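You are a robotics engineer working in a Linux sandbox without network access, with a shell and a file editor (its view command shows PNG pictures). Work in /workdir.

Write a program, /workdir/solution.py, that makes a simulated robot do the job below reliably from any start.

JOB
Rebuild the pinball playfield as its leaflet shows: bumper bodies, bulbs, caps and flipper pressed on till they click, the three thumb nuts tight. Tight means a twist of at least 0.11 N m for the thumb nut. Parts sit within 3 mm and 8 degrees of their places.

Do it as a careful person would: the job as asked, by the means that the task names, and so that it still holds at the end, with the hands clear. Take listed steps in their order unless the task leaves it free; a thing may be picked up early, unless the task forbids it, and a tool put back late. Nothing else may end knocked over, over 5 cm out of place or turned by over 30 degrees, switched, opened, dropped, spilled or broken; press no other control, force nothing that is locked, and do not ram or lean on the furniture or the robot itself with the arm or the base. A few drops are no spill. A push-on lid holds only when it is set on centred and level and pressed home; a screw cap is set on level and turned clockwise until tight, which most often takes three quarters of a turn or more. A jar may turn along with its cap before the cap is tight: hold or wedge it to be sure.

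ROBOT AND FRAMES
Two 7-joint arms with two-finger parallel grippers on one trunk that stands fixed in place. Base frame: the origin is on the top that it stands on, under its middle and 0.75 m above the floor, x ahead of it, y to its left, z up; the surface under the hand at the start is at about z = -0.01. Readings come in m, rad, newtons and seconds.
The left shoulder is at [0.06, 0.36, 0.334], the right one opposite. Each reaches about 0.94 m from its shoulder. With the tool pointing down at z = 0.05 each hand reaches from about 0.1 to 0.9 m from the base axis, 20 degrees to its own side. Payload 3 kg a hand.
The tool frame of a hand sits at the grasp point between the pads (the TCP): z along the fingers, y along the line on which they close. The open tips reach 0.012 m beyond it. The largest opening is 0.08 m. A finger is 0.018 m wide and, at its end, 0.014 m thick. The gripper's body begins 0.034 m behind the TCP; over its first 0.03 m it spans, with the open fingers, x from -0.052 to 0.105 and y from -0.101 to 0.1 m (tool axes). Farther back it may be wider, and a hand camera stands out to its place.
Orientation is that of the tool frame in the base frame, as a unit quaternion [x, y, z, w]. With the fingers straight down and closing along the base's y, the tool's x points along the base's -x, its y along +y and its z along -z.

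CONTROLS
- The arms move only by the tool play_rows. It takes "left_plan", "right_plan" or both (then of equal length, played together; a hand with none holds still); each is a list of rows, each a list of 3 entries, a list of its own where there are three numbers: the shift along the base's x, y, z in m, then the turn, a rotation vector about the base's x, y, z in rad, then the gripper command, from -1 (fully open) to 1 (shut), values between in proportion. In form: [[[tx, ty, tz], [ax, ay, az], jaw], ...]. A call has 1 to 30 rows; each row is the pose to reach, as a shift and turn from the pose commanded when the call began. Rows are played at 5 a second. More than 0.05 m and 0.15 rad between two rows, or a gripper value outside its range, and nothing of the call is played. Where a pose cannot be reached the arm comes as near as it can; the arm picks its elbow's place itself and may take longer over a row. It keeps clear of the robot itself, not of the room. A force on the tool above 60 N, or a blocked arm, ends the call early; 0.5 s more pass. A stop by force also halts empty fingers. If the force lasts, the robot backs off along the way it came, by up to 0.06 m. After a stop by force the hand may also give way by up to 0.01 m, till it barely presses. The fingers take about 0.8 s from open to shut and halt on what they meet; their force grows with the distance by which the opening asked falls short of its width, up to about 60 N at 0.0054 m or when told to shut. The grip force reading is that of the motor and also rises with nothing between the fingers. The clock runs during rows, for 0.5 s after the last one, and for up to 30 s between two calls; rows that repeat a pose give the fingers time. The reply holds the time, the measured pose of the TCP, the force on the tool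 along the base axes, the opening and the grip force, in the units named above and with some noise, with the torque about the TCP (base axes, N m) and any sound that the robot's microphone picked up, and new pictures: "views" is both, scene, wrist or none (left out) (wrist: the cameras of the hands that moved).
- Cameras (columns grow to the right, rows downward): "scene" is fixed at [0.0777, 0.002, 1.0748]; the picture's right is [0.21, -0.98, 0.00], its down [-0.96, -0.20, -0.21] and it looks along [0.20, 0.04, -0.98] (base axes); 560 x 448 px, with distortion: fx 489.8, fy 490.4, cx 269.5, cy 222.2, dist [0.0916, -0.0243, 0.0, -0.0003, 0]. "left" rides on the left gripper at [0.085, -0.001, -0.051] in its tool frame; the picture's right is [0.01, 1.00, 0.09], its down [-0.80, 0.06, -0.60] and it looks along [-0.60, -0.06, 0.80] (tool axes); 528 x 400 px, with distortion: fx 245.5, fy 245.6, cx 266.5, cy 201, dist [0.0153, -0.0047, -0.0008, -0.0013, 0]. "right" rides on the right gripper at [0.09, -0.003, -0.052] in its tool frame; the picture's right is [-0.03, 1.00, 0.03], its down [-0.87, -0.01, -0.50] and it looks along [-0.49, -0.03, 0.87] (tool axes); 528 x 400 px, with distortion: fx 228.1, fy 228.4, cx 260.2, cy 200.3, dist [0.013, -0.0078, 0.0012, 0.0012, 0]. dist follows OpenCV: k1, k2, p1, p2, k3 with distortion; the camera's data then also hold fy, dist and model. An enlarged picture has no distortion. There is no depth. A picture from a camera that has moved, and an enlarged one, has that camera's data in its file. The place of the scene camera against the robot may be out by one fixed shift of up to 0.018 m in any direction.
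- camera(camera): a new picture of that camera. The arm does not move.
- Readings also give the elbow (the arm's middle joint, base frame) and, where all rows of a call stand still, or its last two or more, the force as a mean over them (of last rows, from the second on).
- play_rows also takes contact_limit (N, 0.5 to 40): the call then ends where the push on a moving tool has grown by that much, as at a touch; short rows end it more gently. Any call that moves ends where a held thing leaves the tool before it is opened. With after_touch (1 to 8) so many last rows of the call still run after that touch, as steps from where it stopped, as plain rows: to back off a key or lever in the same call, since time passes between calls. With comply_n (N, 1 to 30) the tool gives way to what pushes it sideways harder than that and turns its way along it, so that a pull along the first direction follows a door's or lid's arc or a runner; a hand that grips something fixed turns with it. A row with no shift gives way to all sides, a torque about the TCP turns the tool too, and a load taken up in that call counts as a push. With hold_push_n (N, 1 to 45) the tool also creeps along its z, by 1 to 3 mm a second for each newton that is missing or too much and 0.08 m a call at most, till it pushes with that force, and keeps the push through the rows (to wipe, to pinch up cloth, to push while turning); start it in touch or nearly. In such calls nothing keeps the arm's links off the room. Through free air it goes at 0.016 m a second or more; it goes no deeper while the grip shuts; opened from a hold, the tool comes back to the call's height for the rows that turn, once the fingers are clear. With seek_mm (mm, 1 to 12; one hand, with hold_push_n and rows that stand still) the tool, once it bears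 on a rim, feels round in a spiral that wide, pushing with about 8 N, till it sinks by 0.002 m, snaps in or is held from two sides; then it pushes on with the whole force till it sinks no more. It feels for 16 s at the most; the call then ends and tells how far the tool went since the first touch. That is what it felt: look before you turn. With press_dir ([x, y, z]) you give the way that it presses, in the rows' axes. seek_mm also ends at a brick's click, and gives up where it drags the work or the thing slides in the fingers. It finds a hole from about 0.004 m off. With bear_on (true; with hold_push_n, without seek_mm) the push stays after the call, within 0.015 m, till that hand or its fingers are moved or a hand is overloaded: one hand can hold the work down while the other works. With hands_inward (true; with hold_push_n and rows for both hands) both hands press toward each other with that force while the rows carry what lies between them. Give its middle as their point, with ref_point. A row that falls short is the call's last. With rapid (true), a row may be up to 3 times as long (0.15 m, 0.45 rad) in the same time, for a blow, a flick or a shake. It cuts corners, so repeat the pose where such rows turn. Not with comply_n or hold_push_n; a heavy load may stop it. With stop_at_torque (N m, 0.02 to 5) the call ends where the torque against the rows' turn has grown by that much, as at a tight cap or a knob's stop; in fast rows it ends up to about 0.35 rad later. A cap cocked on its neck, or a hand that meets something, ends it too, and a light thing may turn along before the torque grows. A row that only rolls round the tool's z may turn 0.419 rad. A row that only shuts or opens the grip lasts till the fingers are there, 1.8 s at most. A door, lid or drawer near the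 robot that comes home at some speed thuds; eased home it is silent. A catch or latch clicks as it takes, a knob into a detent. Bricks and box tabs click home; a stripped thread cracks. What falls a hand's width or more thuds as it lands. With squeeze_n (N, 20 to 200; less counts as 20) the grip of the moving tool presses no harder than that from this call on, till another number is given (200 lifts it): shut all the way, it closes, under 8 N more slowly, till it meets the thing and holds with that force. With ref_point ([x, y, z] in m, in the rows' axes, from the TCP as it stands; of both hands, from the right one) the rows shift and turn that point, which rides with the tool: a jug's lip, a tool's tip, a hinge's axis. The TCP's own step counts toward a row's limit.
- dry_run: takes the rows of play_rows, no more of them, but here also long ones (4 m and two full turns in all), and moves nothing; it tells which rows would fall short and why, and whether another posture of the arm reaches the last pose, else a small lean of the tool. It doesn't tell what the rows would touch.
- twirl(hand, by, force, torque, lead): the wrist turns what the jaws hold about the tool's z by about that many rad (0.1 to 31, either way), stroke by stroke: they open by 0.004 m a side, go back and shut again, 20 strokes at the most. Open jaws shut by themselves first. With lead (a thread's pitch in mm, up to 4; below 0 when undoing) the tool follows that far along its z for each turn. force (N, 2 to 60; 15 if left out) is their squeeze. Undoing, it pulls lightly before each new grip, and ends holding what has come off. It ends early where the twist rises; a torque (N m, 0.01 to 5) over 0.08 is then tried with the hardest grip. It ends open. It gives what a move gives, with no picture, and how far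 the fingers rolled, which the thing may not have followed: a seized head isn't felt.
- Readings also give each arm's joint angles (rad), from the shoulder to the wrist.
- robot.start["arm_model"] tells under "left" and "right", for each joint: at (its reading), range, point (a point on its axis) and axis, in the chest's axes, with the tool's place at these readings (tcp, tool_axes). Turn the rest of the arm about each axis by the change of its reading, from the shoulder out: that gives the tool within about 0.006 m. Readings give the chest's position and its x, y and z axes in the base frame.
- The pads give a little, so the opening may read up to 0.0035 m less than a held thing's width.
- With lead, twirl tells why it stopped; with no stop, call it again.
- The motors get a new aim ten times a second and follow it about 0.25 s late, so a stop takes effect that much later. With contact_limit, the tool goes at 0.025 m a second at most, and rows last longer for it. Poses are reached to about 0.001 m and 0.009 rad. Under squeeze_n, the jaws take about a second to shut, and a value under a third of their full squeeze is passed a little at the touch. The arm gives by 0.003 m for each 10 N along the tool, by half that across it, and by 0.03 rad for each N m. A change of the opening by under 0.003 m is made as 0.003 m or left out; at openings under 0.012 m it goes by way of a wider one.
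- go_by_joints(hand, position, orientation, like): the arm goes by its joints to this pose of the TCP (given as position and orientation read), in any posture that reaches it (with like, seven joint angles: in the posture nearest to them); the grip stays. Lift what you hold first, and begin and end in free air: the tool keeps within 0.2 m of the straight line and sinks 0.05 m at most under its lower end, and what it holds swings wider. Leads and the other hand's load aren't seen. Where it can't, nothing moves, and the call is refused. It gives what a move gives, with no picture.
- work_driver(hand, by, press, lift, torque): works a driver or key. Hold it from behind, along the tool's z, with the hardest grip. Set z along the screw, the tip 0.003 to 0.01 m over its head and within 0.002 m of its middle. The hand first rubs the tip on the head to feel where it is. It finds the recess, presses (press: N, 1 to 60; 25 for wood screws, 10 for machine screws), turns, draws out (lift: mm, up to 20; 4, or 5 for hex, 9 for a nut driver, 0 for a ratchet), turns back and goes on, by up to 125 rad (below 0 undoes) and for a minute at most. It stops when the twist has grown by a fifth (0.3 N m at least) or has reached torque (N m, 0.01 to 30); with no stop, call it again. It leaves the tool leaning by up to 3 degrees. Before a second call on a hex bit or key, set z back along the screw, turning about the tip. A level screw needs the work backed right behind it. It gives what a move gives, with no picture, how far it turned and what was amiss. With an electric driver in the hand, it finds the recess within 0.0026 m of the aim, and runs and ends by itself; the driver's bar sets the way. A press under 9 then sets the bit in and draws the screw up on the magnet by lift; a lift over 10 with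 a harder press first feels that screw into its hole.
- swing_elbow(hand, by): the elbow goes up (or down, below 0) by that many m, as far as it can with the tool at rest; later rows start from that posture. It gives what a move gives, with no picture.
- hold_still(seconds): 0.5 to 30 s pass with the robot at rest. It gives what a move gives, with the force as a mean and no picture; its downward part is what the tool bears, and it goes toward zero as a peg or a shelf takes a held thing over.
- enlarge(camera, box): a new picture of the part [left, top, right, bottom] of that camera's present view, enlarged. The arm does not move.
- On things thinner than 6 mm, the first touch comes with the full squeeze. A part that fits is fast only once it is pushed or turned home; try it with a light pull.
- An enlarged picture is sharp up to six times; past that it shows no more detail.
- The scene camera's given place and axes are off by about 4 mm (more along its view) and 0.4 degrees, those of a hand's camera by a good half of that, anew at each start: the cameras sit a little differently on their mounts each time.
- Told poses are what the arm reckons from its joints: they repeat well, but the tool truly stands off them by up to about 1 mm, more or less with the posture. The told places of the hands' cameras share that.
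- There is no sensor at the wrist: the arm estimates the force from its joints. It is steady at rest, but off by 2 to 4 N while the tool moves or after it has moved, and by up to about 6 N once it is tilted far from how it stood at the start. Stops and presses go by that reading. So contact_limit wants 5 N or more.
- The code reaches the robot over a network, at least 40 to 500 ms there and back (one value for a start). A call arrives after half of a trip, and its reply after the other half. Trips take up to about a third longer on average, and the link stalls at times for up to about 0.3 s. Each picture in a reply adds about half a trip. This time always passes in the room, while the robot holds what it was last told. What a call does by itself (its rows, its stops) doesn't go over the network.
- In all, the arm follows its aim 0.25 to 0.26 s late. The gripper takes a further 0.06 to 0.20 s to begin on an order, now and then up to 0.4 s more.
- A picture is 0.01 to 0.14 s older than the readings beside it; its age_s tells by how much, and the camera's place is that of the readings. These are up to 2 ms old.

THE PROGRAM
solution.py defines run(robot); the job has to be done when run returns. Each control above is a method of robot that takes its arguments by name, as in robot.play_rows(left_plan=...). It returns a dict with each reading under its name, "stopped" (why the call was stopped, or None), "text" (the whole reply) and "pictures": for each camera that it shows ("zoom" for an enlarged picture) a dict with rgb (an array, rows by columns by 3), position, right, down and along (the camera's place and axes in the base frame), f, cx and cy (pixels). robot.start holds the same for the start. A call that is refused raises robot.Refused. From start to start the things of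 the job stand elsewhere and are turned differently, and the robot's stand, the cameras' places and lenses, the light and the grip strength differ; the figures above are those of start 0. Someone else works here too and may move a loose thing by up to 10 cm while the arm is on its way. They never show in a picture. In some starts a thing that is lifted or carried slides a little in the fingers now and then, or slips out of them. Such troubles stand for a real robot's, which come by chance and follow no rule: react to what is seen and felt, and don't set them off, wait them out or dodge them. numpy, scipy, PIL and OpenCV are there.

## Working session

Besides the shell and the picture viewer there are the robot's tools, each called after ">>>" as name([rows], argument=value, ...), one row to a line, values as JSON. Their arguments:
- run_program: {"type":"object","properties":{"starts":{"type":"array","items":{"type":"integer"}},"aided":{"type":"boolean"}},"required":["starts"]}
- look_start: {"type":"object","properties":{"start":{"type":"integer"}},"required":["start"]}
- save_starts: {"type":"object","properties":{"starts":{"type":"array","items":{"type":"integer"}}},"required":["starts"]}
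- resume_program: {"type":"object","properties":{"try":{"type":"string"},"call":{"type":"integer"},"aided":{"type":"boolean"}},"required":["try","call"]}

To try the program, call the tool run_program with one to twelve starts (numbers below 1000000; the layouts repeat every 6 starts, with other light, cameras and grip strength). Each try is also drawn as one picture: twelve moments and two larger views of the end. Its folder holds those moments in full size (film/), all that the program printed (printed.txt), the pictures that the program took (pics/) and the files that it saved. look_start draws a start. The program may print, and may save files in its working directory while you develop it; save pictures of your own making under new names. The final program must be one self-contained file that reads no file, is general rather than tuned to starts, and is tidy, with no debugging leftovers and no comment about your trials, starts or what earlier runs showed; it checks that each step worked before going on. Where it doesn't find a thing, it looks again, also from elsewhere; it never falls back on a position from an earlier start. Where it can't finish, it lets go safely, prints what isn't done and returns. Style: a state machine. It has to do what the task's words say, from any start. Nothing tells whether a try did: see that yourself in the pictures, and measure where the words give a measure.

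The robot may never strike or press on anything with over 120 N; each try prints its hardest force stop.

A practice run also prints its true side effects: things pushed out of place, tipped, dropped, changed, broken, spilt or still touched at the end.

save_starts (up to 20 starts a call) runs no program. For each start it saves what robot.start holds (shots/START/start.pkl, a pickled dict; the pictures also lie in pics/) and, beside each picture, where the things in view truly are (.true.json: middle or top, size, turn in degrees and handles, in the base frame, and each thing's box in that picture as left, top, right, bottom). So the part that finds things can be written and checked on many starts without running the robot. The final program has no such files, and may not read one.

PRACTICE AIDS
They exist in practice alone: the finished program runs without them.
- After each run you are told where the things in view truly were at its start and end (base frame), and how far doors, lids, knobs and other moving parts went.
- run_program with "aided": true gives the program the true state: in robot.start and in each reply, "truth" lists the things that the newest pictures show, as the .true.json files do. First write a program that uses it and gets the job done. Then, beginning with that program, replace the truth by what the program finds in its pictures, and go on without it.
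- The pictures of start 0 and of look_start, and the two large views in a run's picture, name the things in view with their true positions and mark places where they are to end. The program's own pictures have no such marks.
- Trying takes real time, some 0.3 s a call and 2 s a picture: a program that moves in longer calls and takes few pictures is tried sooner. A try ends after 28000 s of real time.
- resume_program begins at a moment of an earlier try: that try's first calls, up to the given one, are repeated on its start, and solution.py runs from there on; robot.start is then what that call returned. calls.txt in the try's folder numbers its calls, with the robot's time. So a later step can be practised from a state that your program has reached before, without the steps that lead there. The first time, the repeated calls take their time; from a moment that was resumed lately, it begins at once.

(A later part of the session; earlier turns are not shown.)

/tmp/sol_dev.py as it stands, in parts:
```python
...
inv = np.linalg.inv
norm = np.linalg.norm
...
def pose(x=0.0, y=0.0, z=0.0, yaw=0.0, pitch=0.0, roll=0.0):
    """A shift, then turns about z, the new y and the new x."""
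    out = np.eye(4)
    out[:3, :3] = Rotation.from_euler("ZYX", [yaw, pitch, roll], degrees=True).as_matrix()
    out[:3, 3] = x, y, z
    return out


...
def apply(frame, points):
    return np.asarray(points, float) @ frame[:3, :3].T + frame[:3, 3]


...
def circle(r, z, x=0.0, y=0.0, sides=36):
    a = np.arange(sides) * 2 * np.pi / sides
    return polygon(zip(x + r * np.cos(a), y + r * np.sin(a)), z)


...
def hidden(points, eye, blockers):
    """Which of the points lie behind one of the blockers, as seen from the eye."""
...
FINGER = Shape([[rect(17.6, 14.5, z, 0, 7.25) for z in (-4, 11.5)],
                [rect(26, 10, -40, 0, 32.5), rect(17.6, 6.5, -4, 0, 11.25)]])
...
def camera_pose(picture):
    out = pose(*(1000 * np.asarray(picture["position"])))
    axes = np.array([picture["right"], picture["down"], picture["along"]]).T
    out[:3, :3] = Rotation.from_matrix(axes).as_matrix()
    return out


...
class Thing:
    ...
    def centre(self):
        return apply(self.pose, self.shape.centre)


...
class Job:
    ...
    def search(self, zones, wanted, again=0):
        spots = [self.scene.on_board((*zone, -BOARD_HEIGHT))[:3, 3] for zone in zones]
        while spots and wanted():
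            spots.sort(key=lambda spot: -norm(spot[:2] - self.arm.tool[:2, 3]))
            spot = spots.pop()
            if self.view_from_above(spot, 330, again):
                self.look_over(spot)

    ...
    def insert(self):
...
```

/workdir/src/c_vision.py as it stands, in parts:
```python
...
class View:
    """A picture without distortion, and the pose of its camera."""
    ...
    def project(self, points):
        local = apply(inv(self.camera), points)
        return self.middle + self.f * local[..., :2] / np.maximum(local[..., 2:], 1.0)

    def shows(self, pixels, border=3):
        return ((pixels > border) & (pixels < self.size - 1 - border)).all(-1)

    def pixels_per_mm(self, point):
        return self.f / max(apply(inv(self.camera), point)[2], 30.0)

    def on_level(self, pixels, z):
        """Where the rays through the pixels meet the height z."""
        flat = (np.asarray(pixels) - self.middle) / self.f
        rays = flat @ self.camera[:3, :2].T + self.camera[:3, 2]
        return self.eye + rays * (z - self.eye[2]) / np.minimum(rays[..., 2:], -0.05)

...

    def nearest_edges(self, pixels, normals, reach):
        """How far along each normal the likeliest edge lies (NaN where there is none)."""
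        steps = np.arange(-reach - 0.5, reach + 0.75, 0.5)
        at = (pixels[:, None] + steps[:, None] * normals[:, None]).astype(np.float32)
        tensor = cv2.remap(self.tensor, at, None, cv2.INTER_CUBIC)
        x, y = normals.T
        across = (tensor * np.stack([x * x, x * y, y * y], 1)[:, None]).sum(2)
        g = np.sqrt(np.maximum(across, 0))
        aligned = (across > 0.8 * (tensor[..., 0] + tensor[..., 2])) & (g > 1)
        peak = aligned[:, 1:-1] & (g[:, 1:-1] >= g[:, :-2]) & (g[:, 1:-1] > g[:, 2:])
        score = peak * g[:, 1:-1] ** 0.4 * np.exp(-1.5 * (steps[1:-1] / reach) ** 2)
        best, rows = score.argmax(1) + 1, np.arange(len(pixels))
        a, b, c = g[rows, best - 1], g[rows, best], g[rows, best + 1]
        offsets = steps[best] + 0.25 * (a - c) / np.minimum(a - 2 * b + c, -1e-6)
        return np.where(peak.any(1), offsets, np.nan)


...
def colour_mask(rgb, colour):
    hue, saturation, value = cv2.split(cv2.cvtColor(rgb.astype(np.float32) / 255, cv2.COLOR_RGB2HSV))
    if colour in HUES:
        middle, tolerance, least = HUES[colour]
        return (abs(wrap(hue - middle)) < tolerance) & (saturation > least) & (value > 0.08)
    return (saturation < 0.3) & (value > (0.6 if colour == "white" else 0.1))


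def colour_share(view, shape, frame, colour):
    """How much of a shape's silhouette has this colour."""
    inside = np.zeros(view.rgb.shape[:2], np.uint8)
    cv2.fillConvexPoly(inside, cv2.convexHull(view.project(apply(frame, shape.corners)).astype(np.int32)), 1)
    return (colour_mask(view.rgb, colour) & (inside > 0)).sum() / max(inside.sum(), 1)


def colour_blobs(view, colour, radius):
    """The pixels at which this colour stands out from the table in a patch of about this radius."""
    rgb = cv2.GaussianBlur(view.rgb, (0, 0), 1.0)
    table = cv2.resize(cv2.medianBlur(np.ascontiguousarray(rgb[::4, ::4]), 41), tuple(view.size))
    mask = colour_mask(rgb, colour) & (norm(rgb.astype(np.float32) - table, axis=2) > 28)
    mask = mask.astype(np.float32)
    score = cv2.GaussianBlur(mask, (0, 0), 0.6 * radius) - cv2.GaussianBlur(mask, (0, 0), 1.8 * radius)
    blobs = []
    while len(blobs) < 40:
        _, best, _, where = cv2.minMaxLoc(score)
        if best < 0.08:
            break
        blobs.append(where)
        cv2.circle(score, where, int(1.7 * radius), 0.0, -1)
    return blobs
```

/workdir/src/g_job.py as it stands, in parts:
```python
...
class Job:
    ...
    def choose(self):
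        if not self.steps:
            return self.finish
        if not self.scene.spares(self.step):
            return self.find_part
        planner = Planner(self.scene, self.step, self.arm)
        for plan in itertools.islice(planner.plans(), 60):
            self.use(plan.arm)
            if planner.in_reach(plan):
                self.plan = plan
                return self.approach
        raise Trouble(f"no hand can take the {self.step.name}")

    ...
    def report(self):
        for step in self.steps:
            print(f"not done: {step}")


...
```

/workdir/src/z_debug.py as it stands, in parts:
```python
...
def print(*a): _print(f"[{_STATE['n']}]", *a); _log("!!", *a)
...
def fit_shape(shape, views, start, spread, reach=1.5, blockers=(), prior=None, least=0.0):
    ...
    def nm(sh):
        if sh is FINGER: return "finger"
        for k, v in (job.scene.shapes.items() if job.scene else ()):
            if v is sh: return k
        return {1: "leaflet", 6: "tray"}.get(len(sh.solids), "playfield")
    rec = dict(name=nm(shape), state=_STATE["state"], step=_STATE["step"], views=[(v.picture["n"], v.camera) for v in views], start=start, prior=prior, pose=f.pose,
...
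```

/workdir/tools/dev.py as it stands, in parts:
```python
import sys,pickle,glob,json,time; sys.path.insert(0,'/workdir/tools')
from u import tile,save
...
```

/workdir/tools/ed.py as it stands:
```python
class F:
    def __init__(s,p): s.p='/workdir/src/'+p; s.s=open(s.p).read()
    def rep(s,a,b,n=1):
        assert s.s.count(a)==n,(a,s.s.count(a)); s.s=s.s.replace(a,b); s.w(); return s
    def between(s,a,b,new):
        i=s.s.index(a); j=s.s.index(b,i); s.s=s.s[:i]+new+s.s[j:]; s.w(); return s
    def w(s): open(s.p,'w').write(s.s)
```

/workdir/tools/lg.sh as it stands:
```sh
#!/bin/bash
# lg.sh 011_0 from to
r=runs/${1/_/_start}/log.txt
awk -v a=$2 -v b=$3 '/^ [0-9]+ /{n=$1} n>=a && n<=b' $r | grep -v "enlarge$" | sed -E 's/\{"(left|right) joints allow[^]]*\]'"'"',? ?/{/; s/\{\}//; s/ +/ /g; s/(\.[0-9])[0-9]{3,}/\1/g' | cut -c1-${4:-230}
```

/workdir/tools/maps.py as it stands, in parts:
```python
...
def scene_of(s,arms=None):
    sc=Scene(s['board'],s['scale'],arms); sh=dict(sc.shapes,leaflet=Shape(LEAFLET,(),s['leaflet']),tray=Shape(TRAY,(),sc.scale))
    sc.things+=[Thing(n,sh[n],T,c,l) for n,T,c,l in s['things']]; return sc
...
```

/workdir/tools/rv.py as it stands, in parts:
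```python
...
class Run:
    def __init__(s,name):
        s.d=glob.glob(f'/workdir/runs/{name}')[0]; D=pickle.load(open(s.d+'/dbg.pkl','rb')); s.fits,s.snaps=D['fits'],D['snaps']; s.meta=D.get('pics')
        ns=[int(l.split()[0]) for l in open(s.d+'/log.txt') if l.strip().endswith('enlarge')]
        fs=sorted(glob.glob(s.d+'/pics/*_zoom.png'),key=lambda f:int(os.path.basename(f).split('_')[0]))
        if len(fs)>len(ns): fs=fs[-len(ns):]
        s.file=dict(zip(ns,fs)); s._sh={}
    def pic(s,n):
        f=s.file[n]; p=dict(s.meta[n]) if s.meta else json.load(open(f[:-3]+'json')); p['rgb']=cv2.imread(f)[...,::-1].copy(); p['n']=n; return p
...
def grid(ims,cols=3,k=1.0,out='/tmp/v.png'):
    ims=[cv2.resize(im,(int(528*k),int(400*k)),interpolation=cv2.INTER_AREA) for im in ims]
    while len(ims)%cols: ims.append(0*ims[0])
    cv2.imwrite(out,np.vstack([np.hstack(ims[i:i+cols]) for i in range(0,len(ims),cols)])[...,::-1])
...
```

```bash
cd /workdir && cat > tools/st.py <<'E'
#!/usr/bin/env python3
"""st.py RUN... [name=bulb]: one line per mounting"""
import sys,re,glob
import numpy as np
o=dict(a.split('=') for a in sys.argv[1:] if '=' in a)
num=lambda s:[float(x) for x in re.findall(r'-?\d+\.?\d*',s)]
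f=lambda v:'('+' '.join('%.1f'%x for x in v)+')'
for a in [a for a in sys.argv[1:] if '=' not in a]:
  for d in sorted(glob.glob('/workdir/runs/'+(a.replace('_','_start') if '_' in a else a+'_*'))):
    out=[];cur=None;st=''
    for l in open(d+'/log.txt'):
        if l.startswith('== '):
            w=l.split(); st=w[1]
            if st=='approach': cur=[w[3],l.split()[-1][:-1]]; out.append(cur)
        elif cur is None: continue
        elif l.startswith('!!') and 'not done' not in l: cur.append('!'+l[3:40].strip())
        elif l.startswith('    fit'): sup=l.split()[2]; nm=l.split()[1]; dd=num(l.split(' d ')[1]); (st=='carry' and nm!='playfield') and cur.append('hand '+sup+f(dd))
        elif l.startswith('   off') and st!='align': cur.append(st[:3]+f(num(l)[:3]))
        elif l.startswith('   seated'): cur.append('seat '+sup+f(num(l)))
        elif 'seek_mm' in l: cur.append('SEEK')
        if 'heard' in l: cur.append(re.search(r"heard': '([^']*)",l)[1][:12]+(re.search(r"hold_push_n': (\d+)",l) or ['',''])[1])
    for c in out:
        if c[0] in o.get('name',c[0]): print(d.split('start')[-1],' '.join(c).replace('-0.0','0').replace('0.0','0').replace('(0.','(.').replace(' 0.',' .').replace('-0.','-.'))
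E
python3 tools/st.py 011_3; python3 tools/st.py 011_0 011_4 name=body,cap,ring; grep -n "== start_thread" runs/011_start3/log.txt
```

```text
3 skirt 118 hand .82(.4 .4 -.8 0 .2 .2) ins(-.2 .3 .4) seat .85(-.2 .5 .3 .6 -.1 -.1)
3 skirt 142 hand .83(-.1 -.1 -.1 -.1 -.3 -1.0) ins(0 -.1 .6) seat .87(0 -.2 .5 -.4 0 .1)
3 ring 165 !grip: the fingers met something besid
3 ring 173 hand .87(.1 -.1 -.3 -.1 .3 -.6) ins(-.4 .2 1.2) seat .83(-.2 2.2 1.2 0 0 -2.5)
3 ring 196 !carry: the right hand did not arrive !carry: the right hand did not arrive hand .82(1.1 -.2 .6 .3 .9 .1) ins(-.5 .5 1.0) seat .84(-1.6 1.1 .9 0 .5 -1.1)
3 body 223 hand .84(.3 -.1 -.2 .1 .2 0) SEEK SEEK ins(-.8 -.6 1.1) snap45 pre(-.6 -.5 -.1) seat .89(0 -.5 -.3 0 -.1 0)
3 body 252 hand .80(-.2 .7 -.1 .1 .3 0) SEEK ins(-.2 -.1 1.1) snap45 pre(.3 .5 -1.1) seat .86(0 .1 0 0 .1 0)
3 bulb 279 hand .79(-1.0 .4 .2 .4 5.1 0) ins(.6 .3 .9) snap45 pre(2.9 .2 -3.3) seat .97(.4 .1 .5 0 -2.3 .6)
3 bulb 305 hand .74(-.5 .4 .6 -.1 4.4 0) ins(.7 -.1 1.2) snap45 pre(.9 -.4 -1.5) seat .98(-.2 .7 1.4 0 -.9 -1.0)
3 cap 332 hand .87(.2 .7 -.2 -.1 .2 0) ins(0 .5 .5) snap45 pre(.3 .3 -.9) seat .95(-.2 -.3 -1.0 0 0 -.1)
3 cap 358 hand .98(.4 .5 .3 .1 .4 0) ins(0 .6 -.1) snap45 pre(0 .5 -2.0) seat .98(-.2 .1 -.6 0 .1 -.1)
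3 target 385 hand .80(-1.3 .1 .6 .5 -.7 0) ins(-.9 .6 .1) seat .86(-.6 .1 -.9 .1 -1.3 .2)
3 flipper 409 hand .78(-.2 .1 .7 -.3 .4 -.5)
3 flipper 427 hand .84(.7 .1 -.9 .2 .4 .4) ins(-.6 .7 1.1) snap30 pre(-.2 .3 -.2) seat .85(.2 .9 -.5 .5 0 -.3)
3 post 452 hand .79(-.1 .2 -.6 0 .1 0) ins(-.5 .1 -.2) seat .93(-1.3 -.1 -.8 0 .3 -.1)
3 post 475 hand .84(.4 .1 -.4 -.1 .1 0) ins(-.7 .1 -.4) seat .89(-1.0 -.7 -1.1 0 .3 .2)
3 post 498 hand .86(-.2 -.2 .3 .2 .4 0) ins(-.4 .5 -.2) seat .91(.4 0 .6 0 .3 -.4)
3 shield 522 hand .81(-.5 .1 .2 .2 0 .1) ins(0 .8 .1) seat .77(.5 1.0 .4 .1 -.1 .4)
3 nut 546 hand .87(.3 .5 .1 .1 .3 0) sta(.1 0 5.6) seat .92(.1 .7 .1 0 .2 .5)
3 nut 571 hand .85(.5 -.1 .2 -.1 .4 0) sta(.2 .1 5.1) seat .93(.2 -.3 .1 0 -.4 .1) !no brass nut was found
0 ring 161 hand .86(.9 0 -.6 -.1 .2 -.2) ins(-.5 .2 .7) seat .83(-.5 .7 .8 0 0 -1.0)
0 ring 184 hand .86(.3 .1 0 .1 -.1 .1) ins(-.3 .6 .7) seat .58(-.6 -4.0 -.9 0 .4 2.0)
0 body 209 hand .88(.5 .3 -.4 .2 0 0) snap ins(-.6 -.2 .1) pre(-.6 -.2 .1) seat .91(.1 -.1 .1 0 .1 0)
0 body 232 hand .85(.1 .3 .6 -.1 .1 0) SEEK snap20 ins(.1 .2 .2) pre(.1 .2 .2) seat .94(0 0 .2 0 0 0)
0 cap 305 hand .98(-.1 .3 -.2 .2 .1 0) snap ins(0 -.2 -.9) pre(0 -.2 -.9) seat .99(.1 -.1 -.8 0 -.1 -.2)
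0 cap 328 hand .97(-.3 -.1 -.1 .2 .2 0) snap ins(.1 .5 -.8) pre(.1 .5 -.8) seat .99(.1 0 -1.0 0 .1 -.2)
4 ring 164 hand .87(-.3 -.2 .1 .1 0 -.1) ins(-.2 1.2 .6) seat .72(-.2 3.8 -.2 0 .1 -2.4)
4 ring 188 hand .83(.3 -.1 -.2 -.1 .2 .1) ins(-.5 1.4 .8) seat .88(-.4 -1.6 .8 0 -.2 .7)
4 body 211 hand .84(-.2 .3 .1 .1 .2 0) ins(-.5 .3 1.0) snap45 pre(-1.0 .9 -.7) seat .91(-.2 -.1 0 0 -.1 0)
4 body 239 hand .86(0 -.2 2.7 0 .4 0) ins(.1 .2 1.4) snap45 pre(.1 .6 -1.1) seat .94(0 0 .4 0 0 0)
1014:== start_thread brass nut at (107, 12) (after call 562)
1058:== start_thread brass nut at (107, -52) (after call 587)
```

```bash
cd /workdir && tools/lg.sh 011_3 548 570 420 | grep -v "^==" | cut -c1-520; tools/lg.sh 011_3 238 251 400 | grep -v "^=="; sed -n 1014,1022p runs/011_start3/log.txt | grep twirl | cut -c150-700
```

```text
 fit#206 nut 0.95 [ 233.53 -190.5 -8.45 -99.29 -0.12 0.01] d [-0.16 -0.04 -0.16 -0.18 0.05 0. ]
 549 t761.8 play_ l (8, [-1.2, 0.4, -106.9]) P [233.5, -189.9, 26.1] F [-0.9, -0.6, 1.5] w 30.4 {'stops so far': '4, the hardest at 92 N'} 
 fit#207 nut 0.92 [ 233.6 -190.58 -8.02 -99.29 -0.25 0.18] d [ 0.46 -0.25 0.43 -0.15 -0.14 0. ]
 fit#208 nut 0.93 [ 233.84 -190.66 -7.8 -99.29 -0.29 0.2 ] d [ 0.23 -0.07 0.22 -0.05 -0.01 0. ]
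 551 t763.2 play_ l (1, [0.3, -0.7, -6.0]) P [234.5, -190.5, 20.6] F [-0.7, -0.2, 1.5] w 30.4 {'stops so far': '4, the hardest at 92 N'} 
 552 t764.4 play_ l (3, [-0.7, -0.1, -13.5]) {'contact_limit': 9} P [233.5, -191.1, 7.3] F [-0.7, -0.7, 1.2] w 30.4 {'stops so far': '4, the hardest at 92 N'} 
 553 t765.7 play_ l (2, [0.0, 0.0, 0.0]) {'squeeze_n': 200} P [233.5, -191.1, 7.4] F [-0.8, -0.8, 1.3] w 16.2 {'stops so far': '4, the hardest at 92 N'} 
 554 t766.8 play_ l (2, [0.0, 0.0, 8.0]) P [233.5, -190.8, 14.5] F [-0.6, -0.5, -0.4] w 16.2 {'stops so far': '4, the hardest at 92 N'} 
 555 t769.5 play_ l (10, [156.8, 89.0, 121.2]) P [390.7, -102.1, 136.1] F [-0.2, -0.9, 0.5] w 16.2 {'stops so far': '4, the hardest at 92 N'} 
 fit#209 nut 0.87 [ 0.32 0.44 15.25 74.58 -0.12 -179.76] d [0.27 0.45 0.05 0.15 0.34 0. ]
 557 t771.2 play_ l (3, [-0.5, 0.8, -33.4]) P [389.8, -101.0, 102.7] F [0.8, -1.9, 1.4] w 16.2 {'stops so far': '4, the hardest at 92 N'} 
 558 t772.6 play_ l (4, [0.4, -0.3, -12.0]) {'contact_limit': 8} P [390.5, -101.5, 90.4] F [-1.2, -0.8, 0.8] w 16.2 {'stops so far': '4, the hardest at 92 N'} 
 fit#210 nut 0.89 [ -0.15 0.27 15.27 74.58 -0.08 179.92] d [-0.44 -0.18 0.02 -0.13 -0.29 0. ]
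 fit#211 playfield 0.93 [396.44 3.44 31.16 -99.81 0.03 0.07] d [-0.13 -0.3 0.06 0.02 -0.07 -0.04]
 561 t774.5 play_ l (2, [-0.2, -0.3, -3.7]) P [390.3, -101.7, 86.9] F [-1.4, -0.6, 1.1] w 16.2 {'stops so far': '4, the hardest at 92 N'} 
 562 t775.6 play_ l (2, [-0.0, -0.1, -2.2]) P [390.3, -101.8, 84.7] F [-1.8, -0.9, 1.6] w 16.2 {'stops so far': '4, the hardest at 92 N'} 
 off [ 0.04 0.05 8.86 -0.32 -0.31 0.01]
 563 t777.1 play_ l (6, [-0.0, -0.0, -8.9]) {'contact_limit': 6} P [390.2, -101.9, 81.4] F [-1.6, -0.5, 2.0] w 16.2 {'stops so far': '4, the hardest at 92 N', 'stopped in row 4 (left hand)': "the force on the tool changed by as much as was asked; the commanded pose now lies on the row's line, as far along as the tool got"} STOP stopped in row 4 (left hand): contact
 564 t778.5 play_ l (4, [0.0, 0.0, 0.0]) {'hold_push_n': 5} P [390.2, -101.9, 81.4] F [-2.0, 0.4, 4.6] w 16.2 {'stops so far': '4, the hardest at 92 N'} 
 off [ 0.11 -0.02 5.56 -0.43 -0.22 0.15]
 565 t839.0 twirl l {'by': 24, 'force': 20, 'torque': 0.16, 'lead': 1.0} P [390.1, -101.9, 78.5] F [-1.3, 0.4, 1.8] w 27.0 {'stops so far': '4, the hardest at 92 N', 'fingers rolled': '17.279', 'strokes': '7'} 
 566 t908.5 twirl l {'by': 24, 'force': 20, 'torque': 0.16, 'lead': 1.0} P [390.0, -102.2, 77.1] F [-1.3, 0.2, 2.3] w 26.1 {'stops so far': '4, the hardest at 92 N', 'fingers rolled': '18.85', 'strokes': '7'} 
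 567 t943.3 twirl l {'by': 24, 'force': 20, 'torque': 0.16, 'lead': 1.0} P [389.6, -102.2, 77.0] F [-0.8, -0.4, -0.2] w 26.1 {'stops so far': '4, the hardest at 92 N', 'fingers rolled': '5.236', 'strokes': '4'} STOP the twist at the wrist rose to the torque asked for
 568 t944.6 play_ l (3, [0.0, 0.0, 25.0]) P [388.5, -101.8, 102.2] F [-0.2, 0.2, 0.1] w 26.1 {'stops so far': '4, the hardest at 92 N'} 
 fit#212 nut 0.92 [ 390.84 -102.08 60.63 -84.81 0.24 0.61] d [-0.28 0.75 0.06 0.28 -0.52 0. ]
 seated [0.05 0.73 0.06 0. 0.23 0.54]
 570 t951.1 play_ l (26, [52.1, 639.2, 257.8]) P [441.3, 537.4, 359.9] F [-1.5, -2.2, 1.5] w 26.1 {'stops so far': '4, the hardest at 92 N'} 
 238 t294.9 play_ r (3, [-0.0, 0.4, -4.7]) P [449.7, 69.2, 120.9] F [0.4, 1.2, 1.1] w 44.9 {'stops so far': '4, the hardest at 92 N'} 
 239 t296.0 play_ r (2, [-0.2, 0.2, -2.2]) P [449.3, 69.8, 118.3] F [0.3, 1.1, 0.9] w 44.9 {'stops so far': '4, the hardest at 92 N'} 
 off [-0.36 -0.02 34.95 -0.38 0.06 0.31]
 240 t297.9 play_ r (13, [0.2, -0.4, -36.9]) {'contact_limit': 8} P [450.1, 70.2, 108.4] F [0.1, 0.7, 1.6] w 44.9 {'stops so far': '4, the hardest at 92 N', 'stopped in row 6 (right hand)': "the force on the tool changed by as much as was asked; the commanded pose now lies on the row's line, as far along as the tool got"} STOP stopped in row 6 (right hand): contact
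 241 t300.2 play_ r (8, [0.0, 0.0, 0.0]) {'hold_push_n': 12} P [450.0, 70.3, 108.4] F [-0.5, -1.4, 12.3] w 44.9 {'stops so far': '4, the hardest at 92 N'} 
 242 t302.9 play_ r (8, [0.0, 0.0, 0.0]) {'hold_push_n': 20, 'seek_mm': 3} P [449.1, 69.8, 103.0] F [0.5, 0.2, 0.6] w 44.9 {'the right tool went since the first touch': '[-0.0, -0.0, -0.0]', 'stops so far': '4, the hardest at 92 N', 'stopped in row 8 (right hand)': 'it sank and bears again, or is held from two sides; the commanded pose is now the measured one'} STOP stopped in row 8 (right hand): 
 243 t306.1 play_ r (8, [0.0, 0.0, 0.0]) {'hold_push_n': 20, 'seek_mm': 3} P [449.0, 70.2, 84.5] F [1.0, 1.9, 0.4] w 44.9 {'the right tool went since the first touch': '[-0.0, -0.0, -0.0]', 'stops so far': '4, the hardest at 92 N', 'stopped in row 8 (right hand)': 'it sank and bears again, or is held from two sides; the commanded pose is now the measured one'} STOP stopped in row 8 (right hand): i
 off [-0.84 -0.58 1.15 0.1 0.24 0.02]
 244 t308.4 play_ r (8, [0.0, 0.0, 0.0]) {'hold_push_n': 30} P [449.3, 70.3, 84.1] F [-7.0, -8.3, 29.6] w 44.9 {'stops so far': '4, the hardest at 92 N'} 
 245 t310.7 play_ r (8, [0.0, 0.0, 0.0]) {'hold_push_n': 45} P [449.0, 69.9, 83.2] F [-10.6, -13.2, 44.5] w 44.9 {'heard': 'snap', 'stops so far': '4, the hardest at 92 N'} 
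 off [-0.55 -0.52 -0.15 0.1 0.24 0.02]
 246 t311.9 play_ r (3, [0.0, 0.0, 13.0]) P [449.0, 69.8, 83.2] F [-2.5, -3.2, 15.5] w 44.9 {'stops so far': '4, the hardest at 92 N'} 
 247 t312.8 play_ r (1, [0.0, 0.0, 4.3]) P [449.0, 69.6, 83.2] F [0.2, -0.3, 4.0] w 44.9 {'stops so far': '4, the hardest at 92 N'} 
 248 t314.0 play_ r (2, [0.0, 0.0, 0.0]) P [449.2, 69.8, 82.1] F [0.9, 1.2, 0.9] w 51.9 {'stops so far': '4, the hardest at 92 N'} 
 249 t315.3 play_ r (3, [0.0, 0.0, 25.0]) P [449.0, 70.3, 107.2] F [-1.0, 0.6, 0.0] w 51.9 {'stops so far': '4, the hardest at 92 N'} 
 fit#124 body 0.89 [448.85 69.37 44.47 -99.75 -0.09 -0.03] d [ 0.34 0.14 -0.3 -0.05 0.04 0. ]
 seated [ 0.03 -0.52 -0.3 0. -0.06 -0.03]
 251 t320.5 play_ r (19, [-8.4, -607.9, 252.8]) P [440.6, -537.1, 359.9] F [-1.0, 1.0, -0.4] w 51.9 {'stops so far': '4, the hardest at 92 N'} 
hardest at 92 N', 'fingers rolled': '17.279', 'strokes': '7'} 
hardest at 92 N', 'fingers rolled': '18.85', 'strokes': '7'} 
e hardest at 92 N', 'fingers rolled': '5.236', 'strokes': '4'} STOP the twist at the wrist rose to the torque asked for
```

```bash
cd /workdir && for i in 0 1 3 4; do awk '/^== /{s=$4} /hold_push_n.: (12|30|45)/ && s~/body|bulb|cap|flipper/ {print s, $0}' runs/011_start$i/log.txt | sed -E "s/ t[0-9.]+ play_//; s/\(8, [^)]*\) \{'hold_push_n'://; s/'stops so far[^}]*//; s/,//g; s/  +/ /g" | head -$((i==3?22:6)) | cut -c1-100; echo; done
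```

```text
body 227 l 12} P [438.5 113.4 80.8] F [-3.6 2.6 12.5] w 42.8 {"left joints allow a turn about the to
body 250 l 12} P [443.5 25.3 105.7] F [-1.0 -0.4 10.6] w 43.2 {"left joints allow a turn about the t
bulb 273 l 12} P [438.8 115.9 94.2] F [-1.5 1.9 9.4] w 8.6 {"left joints allow a turn about the tool
bulb 300 l 12} P [445.2 26.5 94.9] F [-1.9 -0.1 13.8] w 9.0 {"left joints allow a turn about the too
cap 323 l 12} P [438.3 114.1 91.8] F [-4.4 4.3 14.1] w 51.5 {"left joints allow a turn about the too
cap 346 l 12} P [443.2 25.2 92.3] F [-3.7 4.9 13.1] w 51.8 {"left joints allow a turn about the tool

body 219 r 12} P [410.8 110.7 84.4] F [-0.1 -3.0 11.7] w 42.5 {"right joints allow a turn about the 
body 220 r 30} P [410.8 110.8 84.0] F [-4.5 -8.3 29.7] w 42.1 {"right joints allow a turn about the 
body 221 r 45} P [411.1 111.5 80.7] F [-8.1 -14.3 44.9] w 42.1 {"right joints allow a turn about the
body 246 l 12} P [415.0 23.1 82.2] F [-2.5 3.4 11.2] w 41.7 {"left joints allow a turn about the too
body 247 l 30} P [415.1 23.1 81.9] F [-9.2 7.8 28.2] w 41.7 {"left joints allow a turn about the too
body 248 l 45} P [415.0 23.3 81.2] F [-13.7 12.1 44.8] w 41.7 {"left joints allow a turn about the t

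body 241 r 12} P [450.0 70.3 108.4] F [-0.5 -1.4 12.3] w 44.9 {"right joints allow a turn about the 
body 244 r 30} P [449.3 70.3 84.1] F [-7.0 -8.3 29.6] w 44.9 {"right joints allow a turn about the t
body 245 r 45} P [449.0 69.9 83.2] F [-10.6 -13.2 44.5] w 44.9 {"right joints allow a turn about the
body 270 l 12} P [443.6 -21.3 89.4] F [0.1 -0.6 1.5] w 44.1 {"left joints allow a turn about the too
body 272 l 30} P [444.0 -22.0 85.5] F [-4.0 4.2 29.1] w 44.1 {"left joints allow a turn about the to
body 273 l 45} P [443.9 -21.8 83.4] F [-7.8 8.4 45.8] w 44.1 {"left joints allow a turn about the to
bulb 297 l 12} P [449.1 70.0 98.9] F [-3.1 2.1 10.8] w 10.1 {"left joints allow a turn about the too
bulb 298 l 30} P [449.1 69.2 98.4] F [-6.3 3.5 28.2] w 10.1 {"left joints allow a turn about the too
bulb 299 l 45} P [449.2 68.0 94.7] F [-10.4 6.9 43.3] w 10.1 {"left joints allow a turn about the to
bulb 323 l 12} P [446.1 -19.8 99.4] F [-1.6 -1.1 11.6] w 9.3 {"left joints allow a turn about the to
bulb 324 l 30} P [446.1 -19.8 98.9] F [-5.7 4.1 30.2] w 9.3 {"left joints allow a turn about the too
bulb 325 l 45} P [445.8 -20.1 96.7] F [-6.7 8.1 44.3] w 9.9 {"left joints allow a turn about the too
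cap 350 l 12} P [449.4 68.9 97.3] F [-3.3 2.1 11.3] w 52.5 {"left joints allow a turn about the tool
cap 351 l 30} P [449.5 68.7 97.1] F [-6.5 4.2 27.9] w 52.5 {"left joints allow a turn about the tool
cap 352 l 45} P [449.0 68.8 95.9] F [-13.0 10.9 46.0] w 52.5 {"left joints allow a turn about the to
cap 376 l 12} P [444.0 -22.6 97.4] F [-4.0 1.0 12.6] w 53.9 {"left joints allow a turn about the too
cap 377 l 30} P [444.1 -22.7 97.2] F [-6.9 3.5 30.4] w 53.9 {"left joints allow a turn about the too
cap 378 l 45} P [443.9 -22.5 95.5] F [-12.1 10.2 45.3] w 53.9 {"left joints allow a turn about the t
flipper 445 r 12} P [335.7 7.7 51.5] F [-3.0 -1.3 14.1] w 60.9 {"right joints allow a turn about the
flipper 446 r 30} P [335.3 7.3 50.2] F [-6.9 -6.1 28.8] w 60.9 {"right joints allow a turn about the

body 229 r 12} P [415.3 129.2 85.5] F [-1.5 -3.9 12.4] w 46.2 {"right joints allow a turn about the 
body 230 r 30} P [415.6 129.4 84.9] F [-6.1 -9.7 29.3] w 46.2 {"right joints allow a turn about the 
body 231 r 45} P [415.7 129.5 83.8] F [-9.9 -15.9 43.9] w 46.2 {"right joints allow a turn about the
body 257 l 12} P [422.3 37.0 89.9] F [-1.4 -1.9 7.1] w 44.8 {"left joints allow a turn about the too
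body 258 l 30} P [422.7 36.6 88.5] F [-7.1 2.3 29.4] w 44.8 {"left joints allow a turn about the too
body 259 l 45} P [422.6 36.6 87.4] F [-10.1 5.7 44.3] w 44.8 {"left joints allow a turn about the to
```

```bash
cd /workdir/tools && cat > /tmp/n3.py <<'E'
import sys; sys.path.insert(0,'/workdir/tools')
from maps import *
R=Run('011_start3'); s=R.snaps[min(R.snaps)]; sc=scene_of(s)
ims=[]
for n,m in R.meta.items():
    cam=camera_pose(m)@s['corr'][m['hand']=='right']; l=apply(inv(cam),(275,-61,sc.table+7)); uv=np.array([m['cx'],m['cy']])+m['f']*l[:2]/l[2]
    if l[2]>0 and (uv>20).all() and (uv<(508,380)).all() and (40<n<118 or n>596) and len(ims)<12:
        im=R.pic(n)['rgb']; cv2.circle(im,tuple(uv.astype(int).tolist()),int(20*m['f']/l[2]),(255,0,255),1); cv2.putText(im,str(n),(5,20),0,.7,(255,255,255),2); ims.append(im)
grid(ims,4,.7)
E
python3 /tmp/n3.py; grep "fit#.*nut" ../runs/011_start3/log.txt | awk '{gsub(/\[/,""); if ($4>255&&$4<295&&$5>-85&&$5<-40) print $1,$3,$4,$5}'
```

```text
fit#270 0.08 268.12 -47.15
fit#356 0.10 260.81 -71.14
```

View /tmp/v.png

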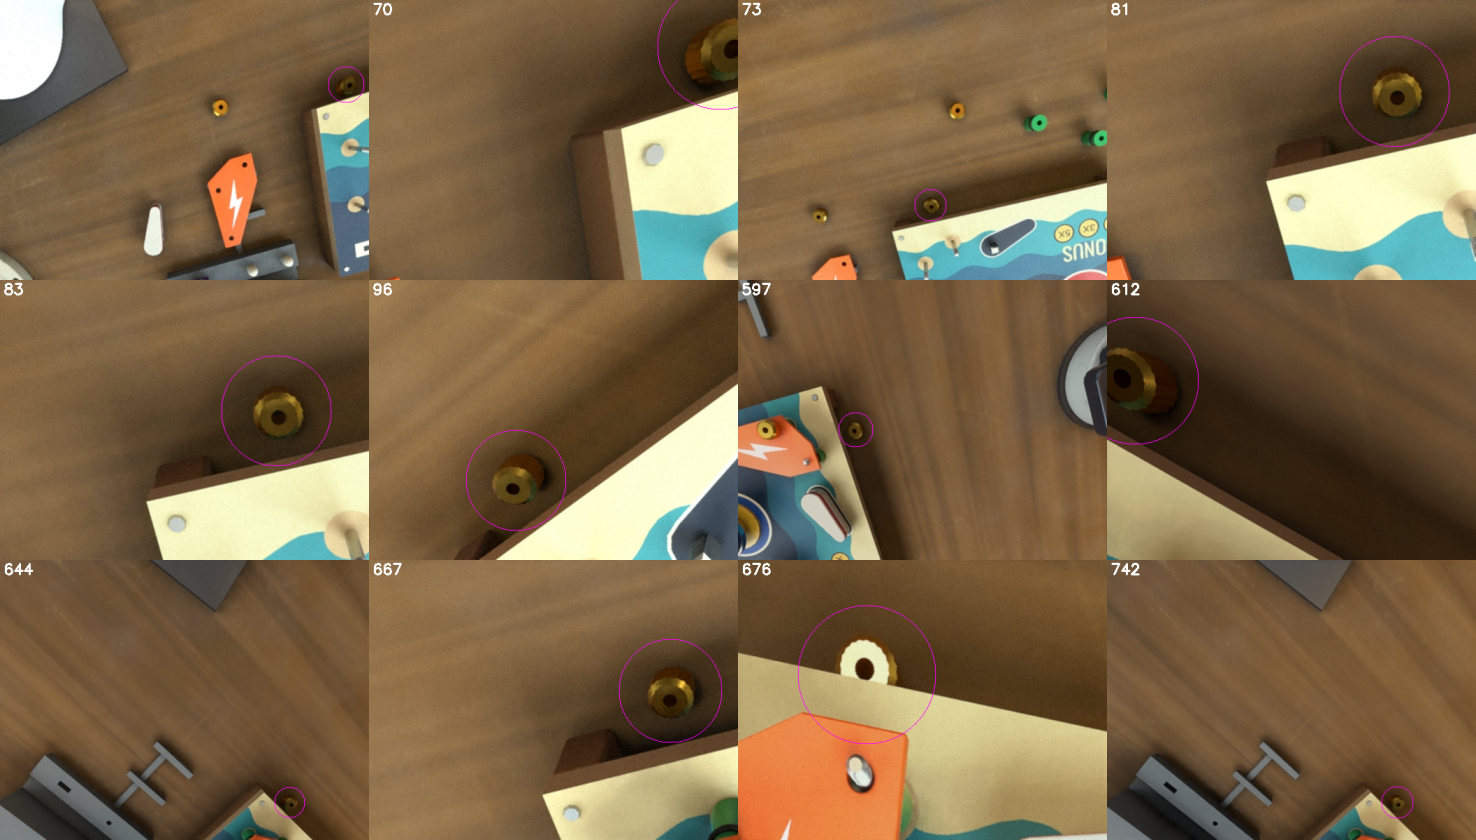

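```bash
cd /workdir && python3 - <<'E'
import sys; sys.path.insert(0,'tools')
from ed import F
f=F('c_vision.py')
f.s=f.s[:f.s.index('def colour_share')]+'''def colour_share(view, shape, frame, colour):
    """How much of a shape's silhouette has this colour."""
    inside = view.silhouette([(shape, frame)]) > 0
    return (colour_mask(view.rgb, colour) & inside).sum() / max(inside.sum(), 1)


def colour_spots(view, colour, radius, known):
    """The pixels, outside the known things, round which edges of all directions border on this colour."""
    near = np.ones((5, 5), np.uint8)
    coloured = colour_mask(cv2.GaussianBlur(view.rgb, (0, 0), 1.0), colour).astype(np.uint8)
    mask = cv2.dilate(coloured, near) & ~cv2.dilate(view.silhouette(known), near, iterations=2)
    tensor = view.tensor * (mask / (view.tensor[..., 0] + view.tensor[..., 2] + 8))[..., None]
    xx, xy, yy = cv2.split(cv2.GaussianBlur(tensor, (0, 0), 0.8 * radius))
    score = (xx + yy - np.hypot(xx - yy, xy)) * radius
    spots = []
    while len(spots) < 12:
        _, best, _, where = cv2.minMaxLoc(score)
        if best < 0.3:
            break
        spots.append((where, best))
        cv2.circle(score, where, int(1.8 * radius), 0.0, -1)
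    return spots


'''
f.rep('''    def nearest_edges(''','''    def silhouette(self, things):
        """A mask of the pixels that these (shape, pose) pairs cover."""
        mask = np.zeros(self.rgb.shape[:2], np.uint8)
        for shape, frame in things:
            for solid in shape.solids:
                pixels = self.project(apply(frame, solid.reshape(-1, 3))).clip(-9999, 9999)
                cv2.fillConvexPoly(mask, cv2.convexHull(pixels.round().astype(np.int32)), 1)
        return mask

    def nearest_edges(''')
E
cat > /tmp/sp.py <<'E'
import sys; sys.path.insert(0,'/workdir/tools')
from maps import *
from collections import defaultdict
res=defaultdict(list); false=defaultdict(list); ims=[]
for k in range(6):
    R=Run(f'011_start{k}'); s=R.snaps[min(R.snaps)]; sc=scene_of(s); L=open(R.d+'/log.txt').read().split('\n')
    if k==3: sc.things.append(Thing('nut',sc.shapes['nut'],pose(275,-61,sc.table),'brass',True))
    i0=[i for i,l in enumerate(L) if l.startswith('== survey')][0]; i1=[i for i,l in enumerate(L) if l.startswith('== choose')][0]
    for i in range(i0,i1):
        if L[i].endswith('enlarge') and 'play_' in L[i-1]:
            n=int(L[i].split()[0]); m=R.meta[n]; v=View(R.pic(n),camera_pose(m)@s['corr'][m['hand']=='right'])
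            known=[(t.shape,t.pose) for t in sc.things if t.name in('playfield','tray','leaflet','ring','bulb','target')]+[(FINGER,m['tool']@pose(yaw=y)@pose(y=40)) for y in(0,180)]
            pt=v.on_level(v.size/2,sc.table); im=v.rgb.copy()
            for name,col in(('skirt','yellow'),('body','red'),('body','blue'),('flipper','white'),('post','green'),('shield','orange'),('nut','brass')):
                sh=sc.shapes[name]; sp=colour_spots(v,col,min(sh.radius,22)*v.pixels_per_mm(pt),known); used=set()
                for t in sc.things:
                    if t.colour==col and t.name!='bulb' and v.shows(v.project(t.centre),15) and not hidden(t.centre[None],v.eye,known)[0]:
                        d=[norm(v.on_level(p,t.centre[2])-t.centre) for p,_ in sp]; j=int(np.argmin(d)) if d else -1
                        res[t.name].append(f'{j}/{d[j]:.0f}/{sp[j][1]:.1f}' if d else 'none'); used.add(j)
                false[col].append(' '.join('%.1f'%b for j,(p,b) in enumerate(sp) if j not in used))
                if col=='brass':
                    for p,b in sp: cv2.circle(im,p,12,(255,0,255),1); cv2.putText(im,'%.1f'%b,p,0,.6,(255,255,255),2)
                    if len(sp)>3: ims.append(im)
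for k,v in res.items(): print(k,*v)
for k,v in false.items(): print('false',k,np.mean([len(x.split()) for x in v]).round(1))
grid(ims[:12],4,.6)
E
python3 /tmp/sp.py
```

```text
shield 1/6/0.9 5/14/0.8 2/13/2.3 3/5/2.6 7/14/1.7 8/12/0.8 8/15/0.6 2/7/1.3 6/19/1.4 5/8/1.0 7/15/0.7 3/15/0.9
flipper 9/16/0.3 1/23/1.4 0/26/2.5 4/25/1.3 8/23/0.4 1/28/1.1 4/10/0.5 2/24/1.1 0/35/3.2 0/31/3.1 10/27/0.8
nut 0/4/5.4 1/1/4.5 1/0/4.8 2/1/3.7 0/2/5.9 6/2/3.9 0/1/4.8 0/1/6.5 1/1/4.6 0/3/6.5 2/2/4.6 0/3/5.1 1/4/4.4 1/1/3.9 2/1/3.6 0/0/4.0 0/2/5.2 3/1/1.9 1/1/3.9 0/1/4.6 2/3/3.3 1/0/4.3 1/1/5.5 1/1/4.8 2/1/4.6 0/1/5.1 1/1/4.2 2/2/4.0 0/3/5.8 2/2/4.7
post 0/2/5.5 1/1/5.3 1/1/5.3 0/1/5.5 2/1/5.1 0/3/4.7 0/2/5.5 1/1/5.2 2/0/4.6 0/2/4.3 0/2/4.4 1/2/4.4 0/2/4.2 1/2/4.2 2/1/4.0 0/3/2.8 0/2/4.8 1/7/4.6 0/1/4.4 1/1/4.2 2/1/4.0 0/1/3.5 0/2/4.9 1/3/4.4 2/2/4.8 0/3/5.4 1/2/5.0 0/2/4.9 0/1/4.9 2/1/4.7 1/1/4.7
skirt 0/10/10.4 1/8/9.5 2/13/8.8 1/10/11.5 1/9/8.8 0/7/8.8 0/14/8.7 0/7/9.3 2/13/7.1 1/6/8.4 0/9/8.6 0/8/9.4 1/7/9.3 0/16/9.0 2/9/6.3 0/12/11.4 2/8/6.8 1/12/4.6 0/13/9.1 1/11/8.7 0/3/9.9
body 1/8/7.1 0/3/8.7 1/12/7.5 1/6/4.3 0/4/4.2 1/8/7.4 0/12/8.3 0/6/6.6 0/6/6.1 0/14/4.2 1/3/6.2 0/4/6.2 1/5/5.9 0/6/8.1 0/13/8.0 2/20/7.7 0/7/8.3 1/6/8.3 1/5/8.0
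cap 2/23/7.0 0/7/12.0 0/2/10.8 0/5/5.3 0/1/9.3 2/1/4.2 1/4/4.5 1/4/3.3 0/10/8.9 0/11/9.2 1/23/5.1 0/6/10.4 0/6/9.6 3/10/5.0 1/14/6.8 0/12/9.9 1/7/8.1 0/10/11.1 0/13/9.7
false yellow 5.0
false red 6.3
false blue 3.0
false white 9.1
false green 3.5
false orange 11.0
false brass 10.3
```

View /tmp/v.png

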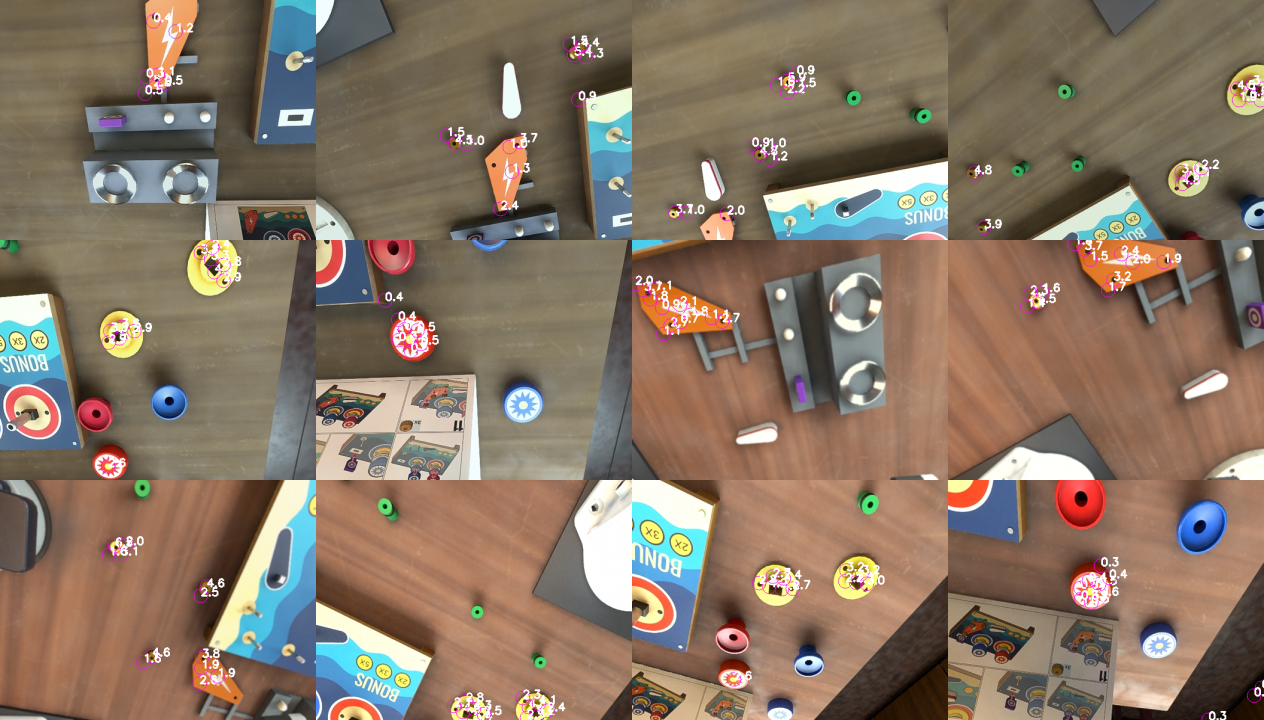

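```bash
cd /workdir && python3 - <<'E'
import sys; sys.path.insert(0,'tools')
from ed import F
f=F('c_vision.py')
f.between('    spots = []\n    while len(spots) < 12','    return spots','''    rows, cols = np.nonzero((score == cv2.dilate(score, near)) & (score > 0.8))
    spots = [((int(cols[i]), int(rows[i])), score[rows[i], cols[i]]) for i in np.argsort(-score[rows, cols])]
''')
E
sed -i 's/min(sh.radius,22)/sh.radius/' /tmp/sp.py; python3 /tmp/sp.py | cut -c1-330
```

```text
shield 0/44/1.5 0/35/2.7 0/58/6.0 0/36/8.2 0/46/5.1 1/19/1.9 1/40/2.2 0/37/2.5 0/48/4.2 1/28/1.4 0/61/3.2 0/44/3.9
flipper 2/27/0.9 0/23/1.8 0/23/2.1 1/26/1.9 2/30/1.7 0/27/1.3 2/26/1.2 0/31/1.6 0/39/3.2 0/33/2.8 3/30/1.3
nut 0/4/5.4 1/1/4.5 1/0/4.8 2/1/3.7 0/2/5.9 6/2/3.9 0/1/4.8 0/1/6.5 1/1/4.6 0/3/6.5 2/2/4.6 0/3/5.1 1/4/4.4 1/1/3.9 2/1/3.6 0/0/4.0 0/2/5.2 3/1/1.9 1/1/3.9 0/1/4.6 2/3/3.3 1/0/4.3 1/1/5.5 1/1/4.8 2/1/4.6 0/1/5.1 1/1/4.2 2/2/4.0 0/3/5.8 2/2/4.7
post 0/2/5.5 1/1/5.3 1/1/5.3 0/1/5.5 2/1/5.1 0/3/4.7 0/2/5.5 1/1/5.2 2/0/4.6 0/2/4.3 0/2/4.4 1/2/4.4 0/2/4.2 1/2/4.2 2/1/4.0 0/3/2.8 0/2/4.8 1/7/4.6 0/1/4.4 1/1/4.2 2/1/4.0 0/1/3.5 0/2/4.9 1/3/4.4 2/2/4.8 0/3/5.4 1/2/5.0 0/2/4.9 0/1/4.9 2/1/4.7 1/1/4.7
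skirt 0/10/10.6 1/7/9.1 0/24/13.7 1/7/11.6 1/8/8.8 0/6/8.9 0/11/8.2 0/6/9.4 1/21/9.0 1/5/8.2 0/4/9.1 1/5/9.5 0/16/10.1 0/11/8.6 1/7/5.8 0/8/11.7 1/6/6.2 0/31/6.7 0/8/9.4 1/9/8.2 0/2/10.3
body 1/7/7.1 0/3/8.7 1/12/7.5 1/7/4.3 0/4/4.2 1/8/7.5 0/12/8.3 0/6/6.7 0/5/6.4 0/15/4.3 1/3/6.2 0/4/6.2 1/7/6.0 0/7/8.6 0/12/8.0 2/18/7.7 0/6/8.2 1/6/8.6 1/6/8.4
cap 0/32/13.0 0/6/12.1 0/2/10.9 0/6/5.3 0/1/9.3 2/1/4.2 1/7/4.9 1/4/3.4 0/6/9.3 0/1/9.6 1/23/5.2 0/3/10.7 0/2/9.8 2/15/7.3 1/12/6.8 0/8/10.1 1/6/8.0 0/12/11.7 0/13/10.2
false yellow 1.1
false red 1.2
false blue 0.1
false white 2.7
false green 0.0
false orange 2.2
false brass 4.1
```

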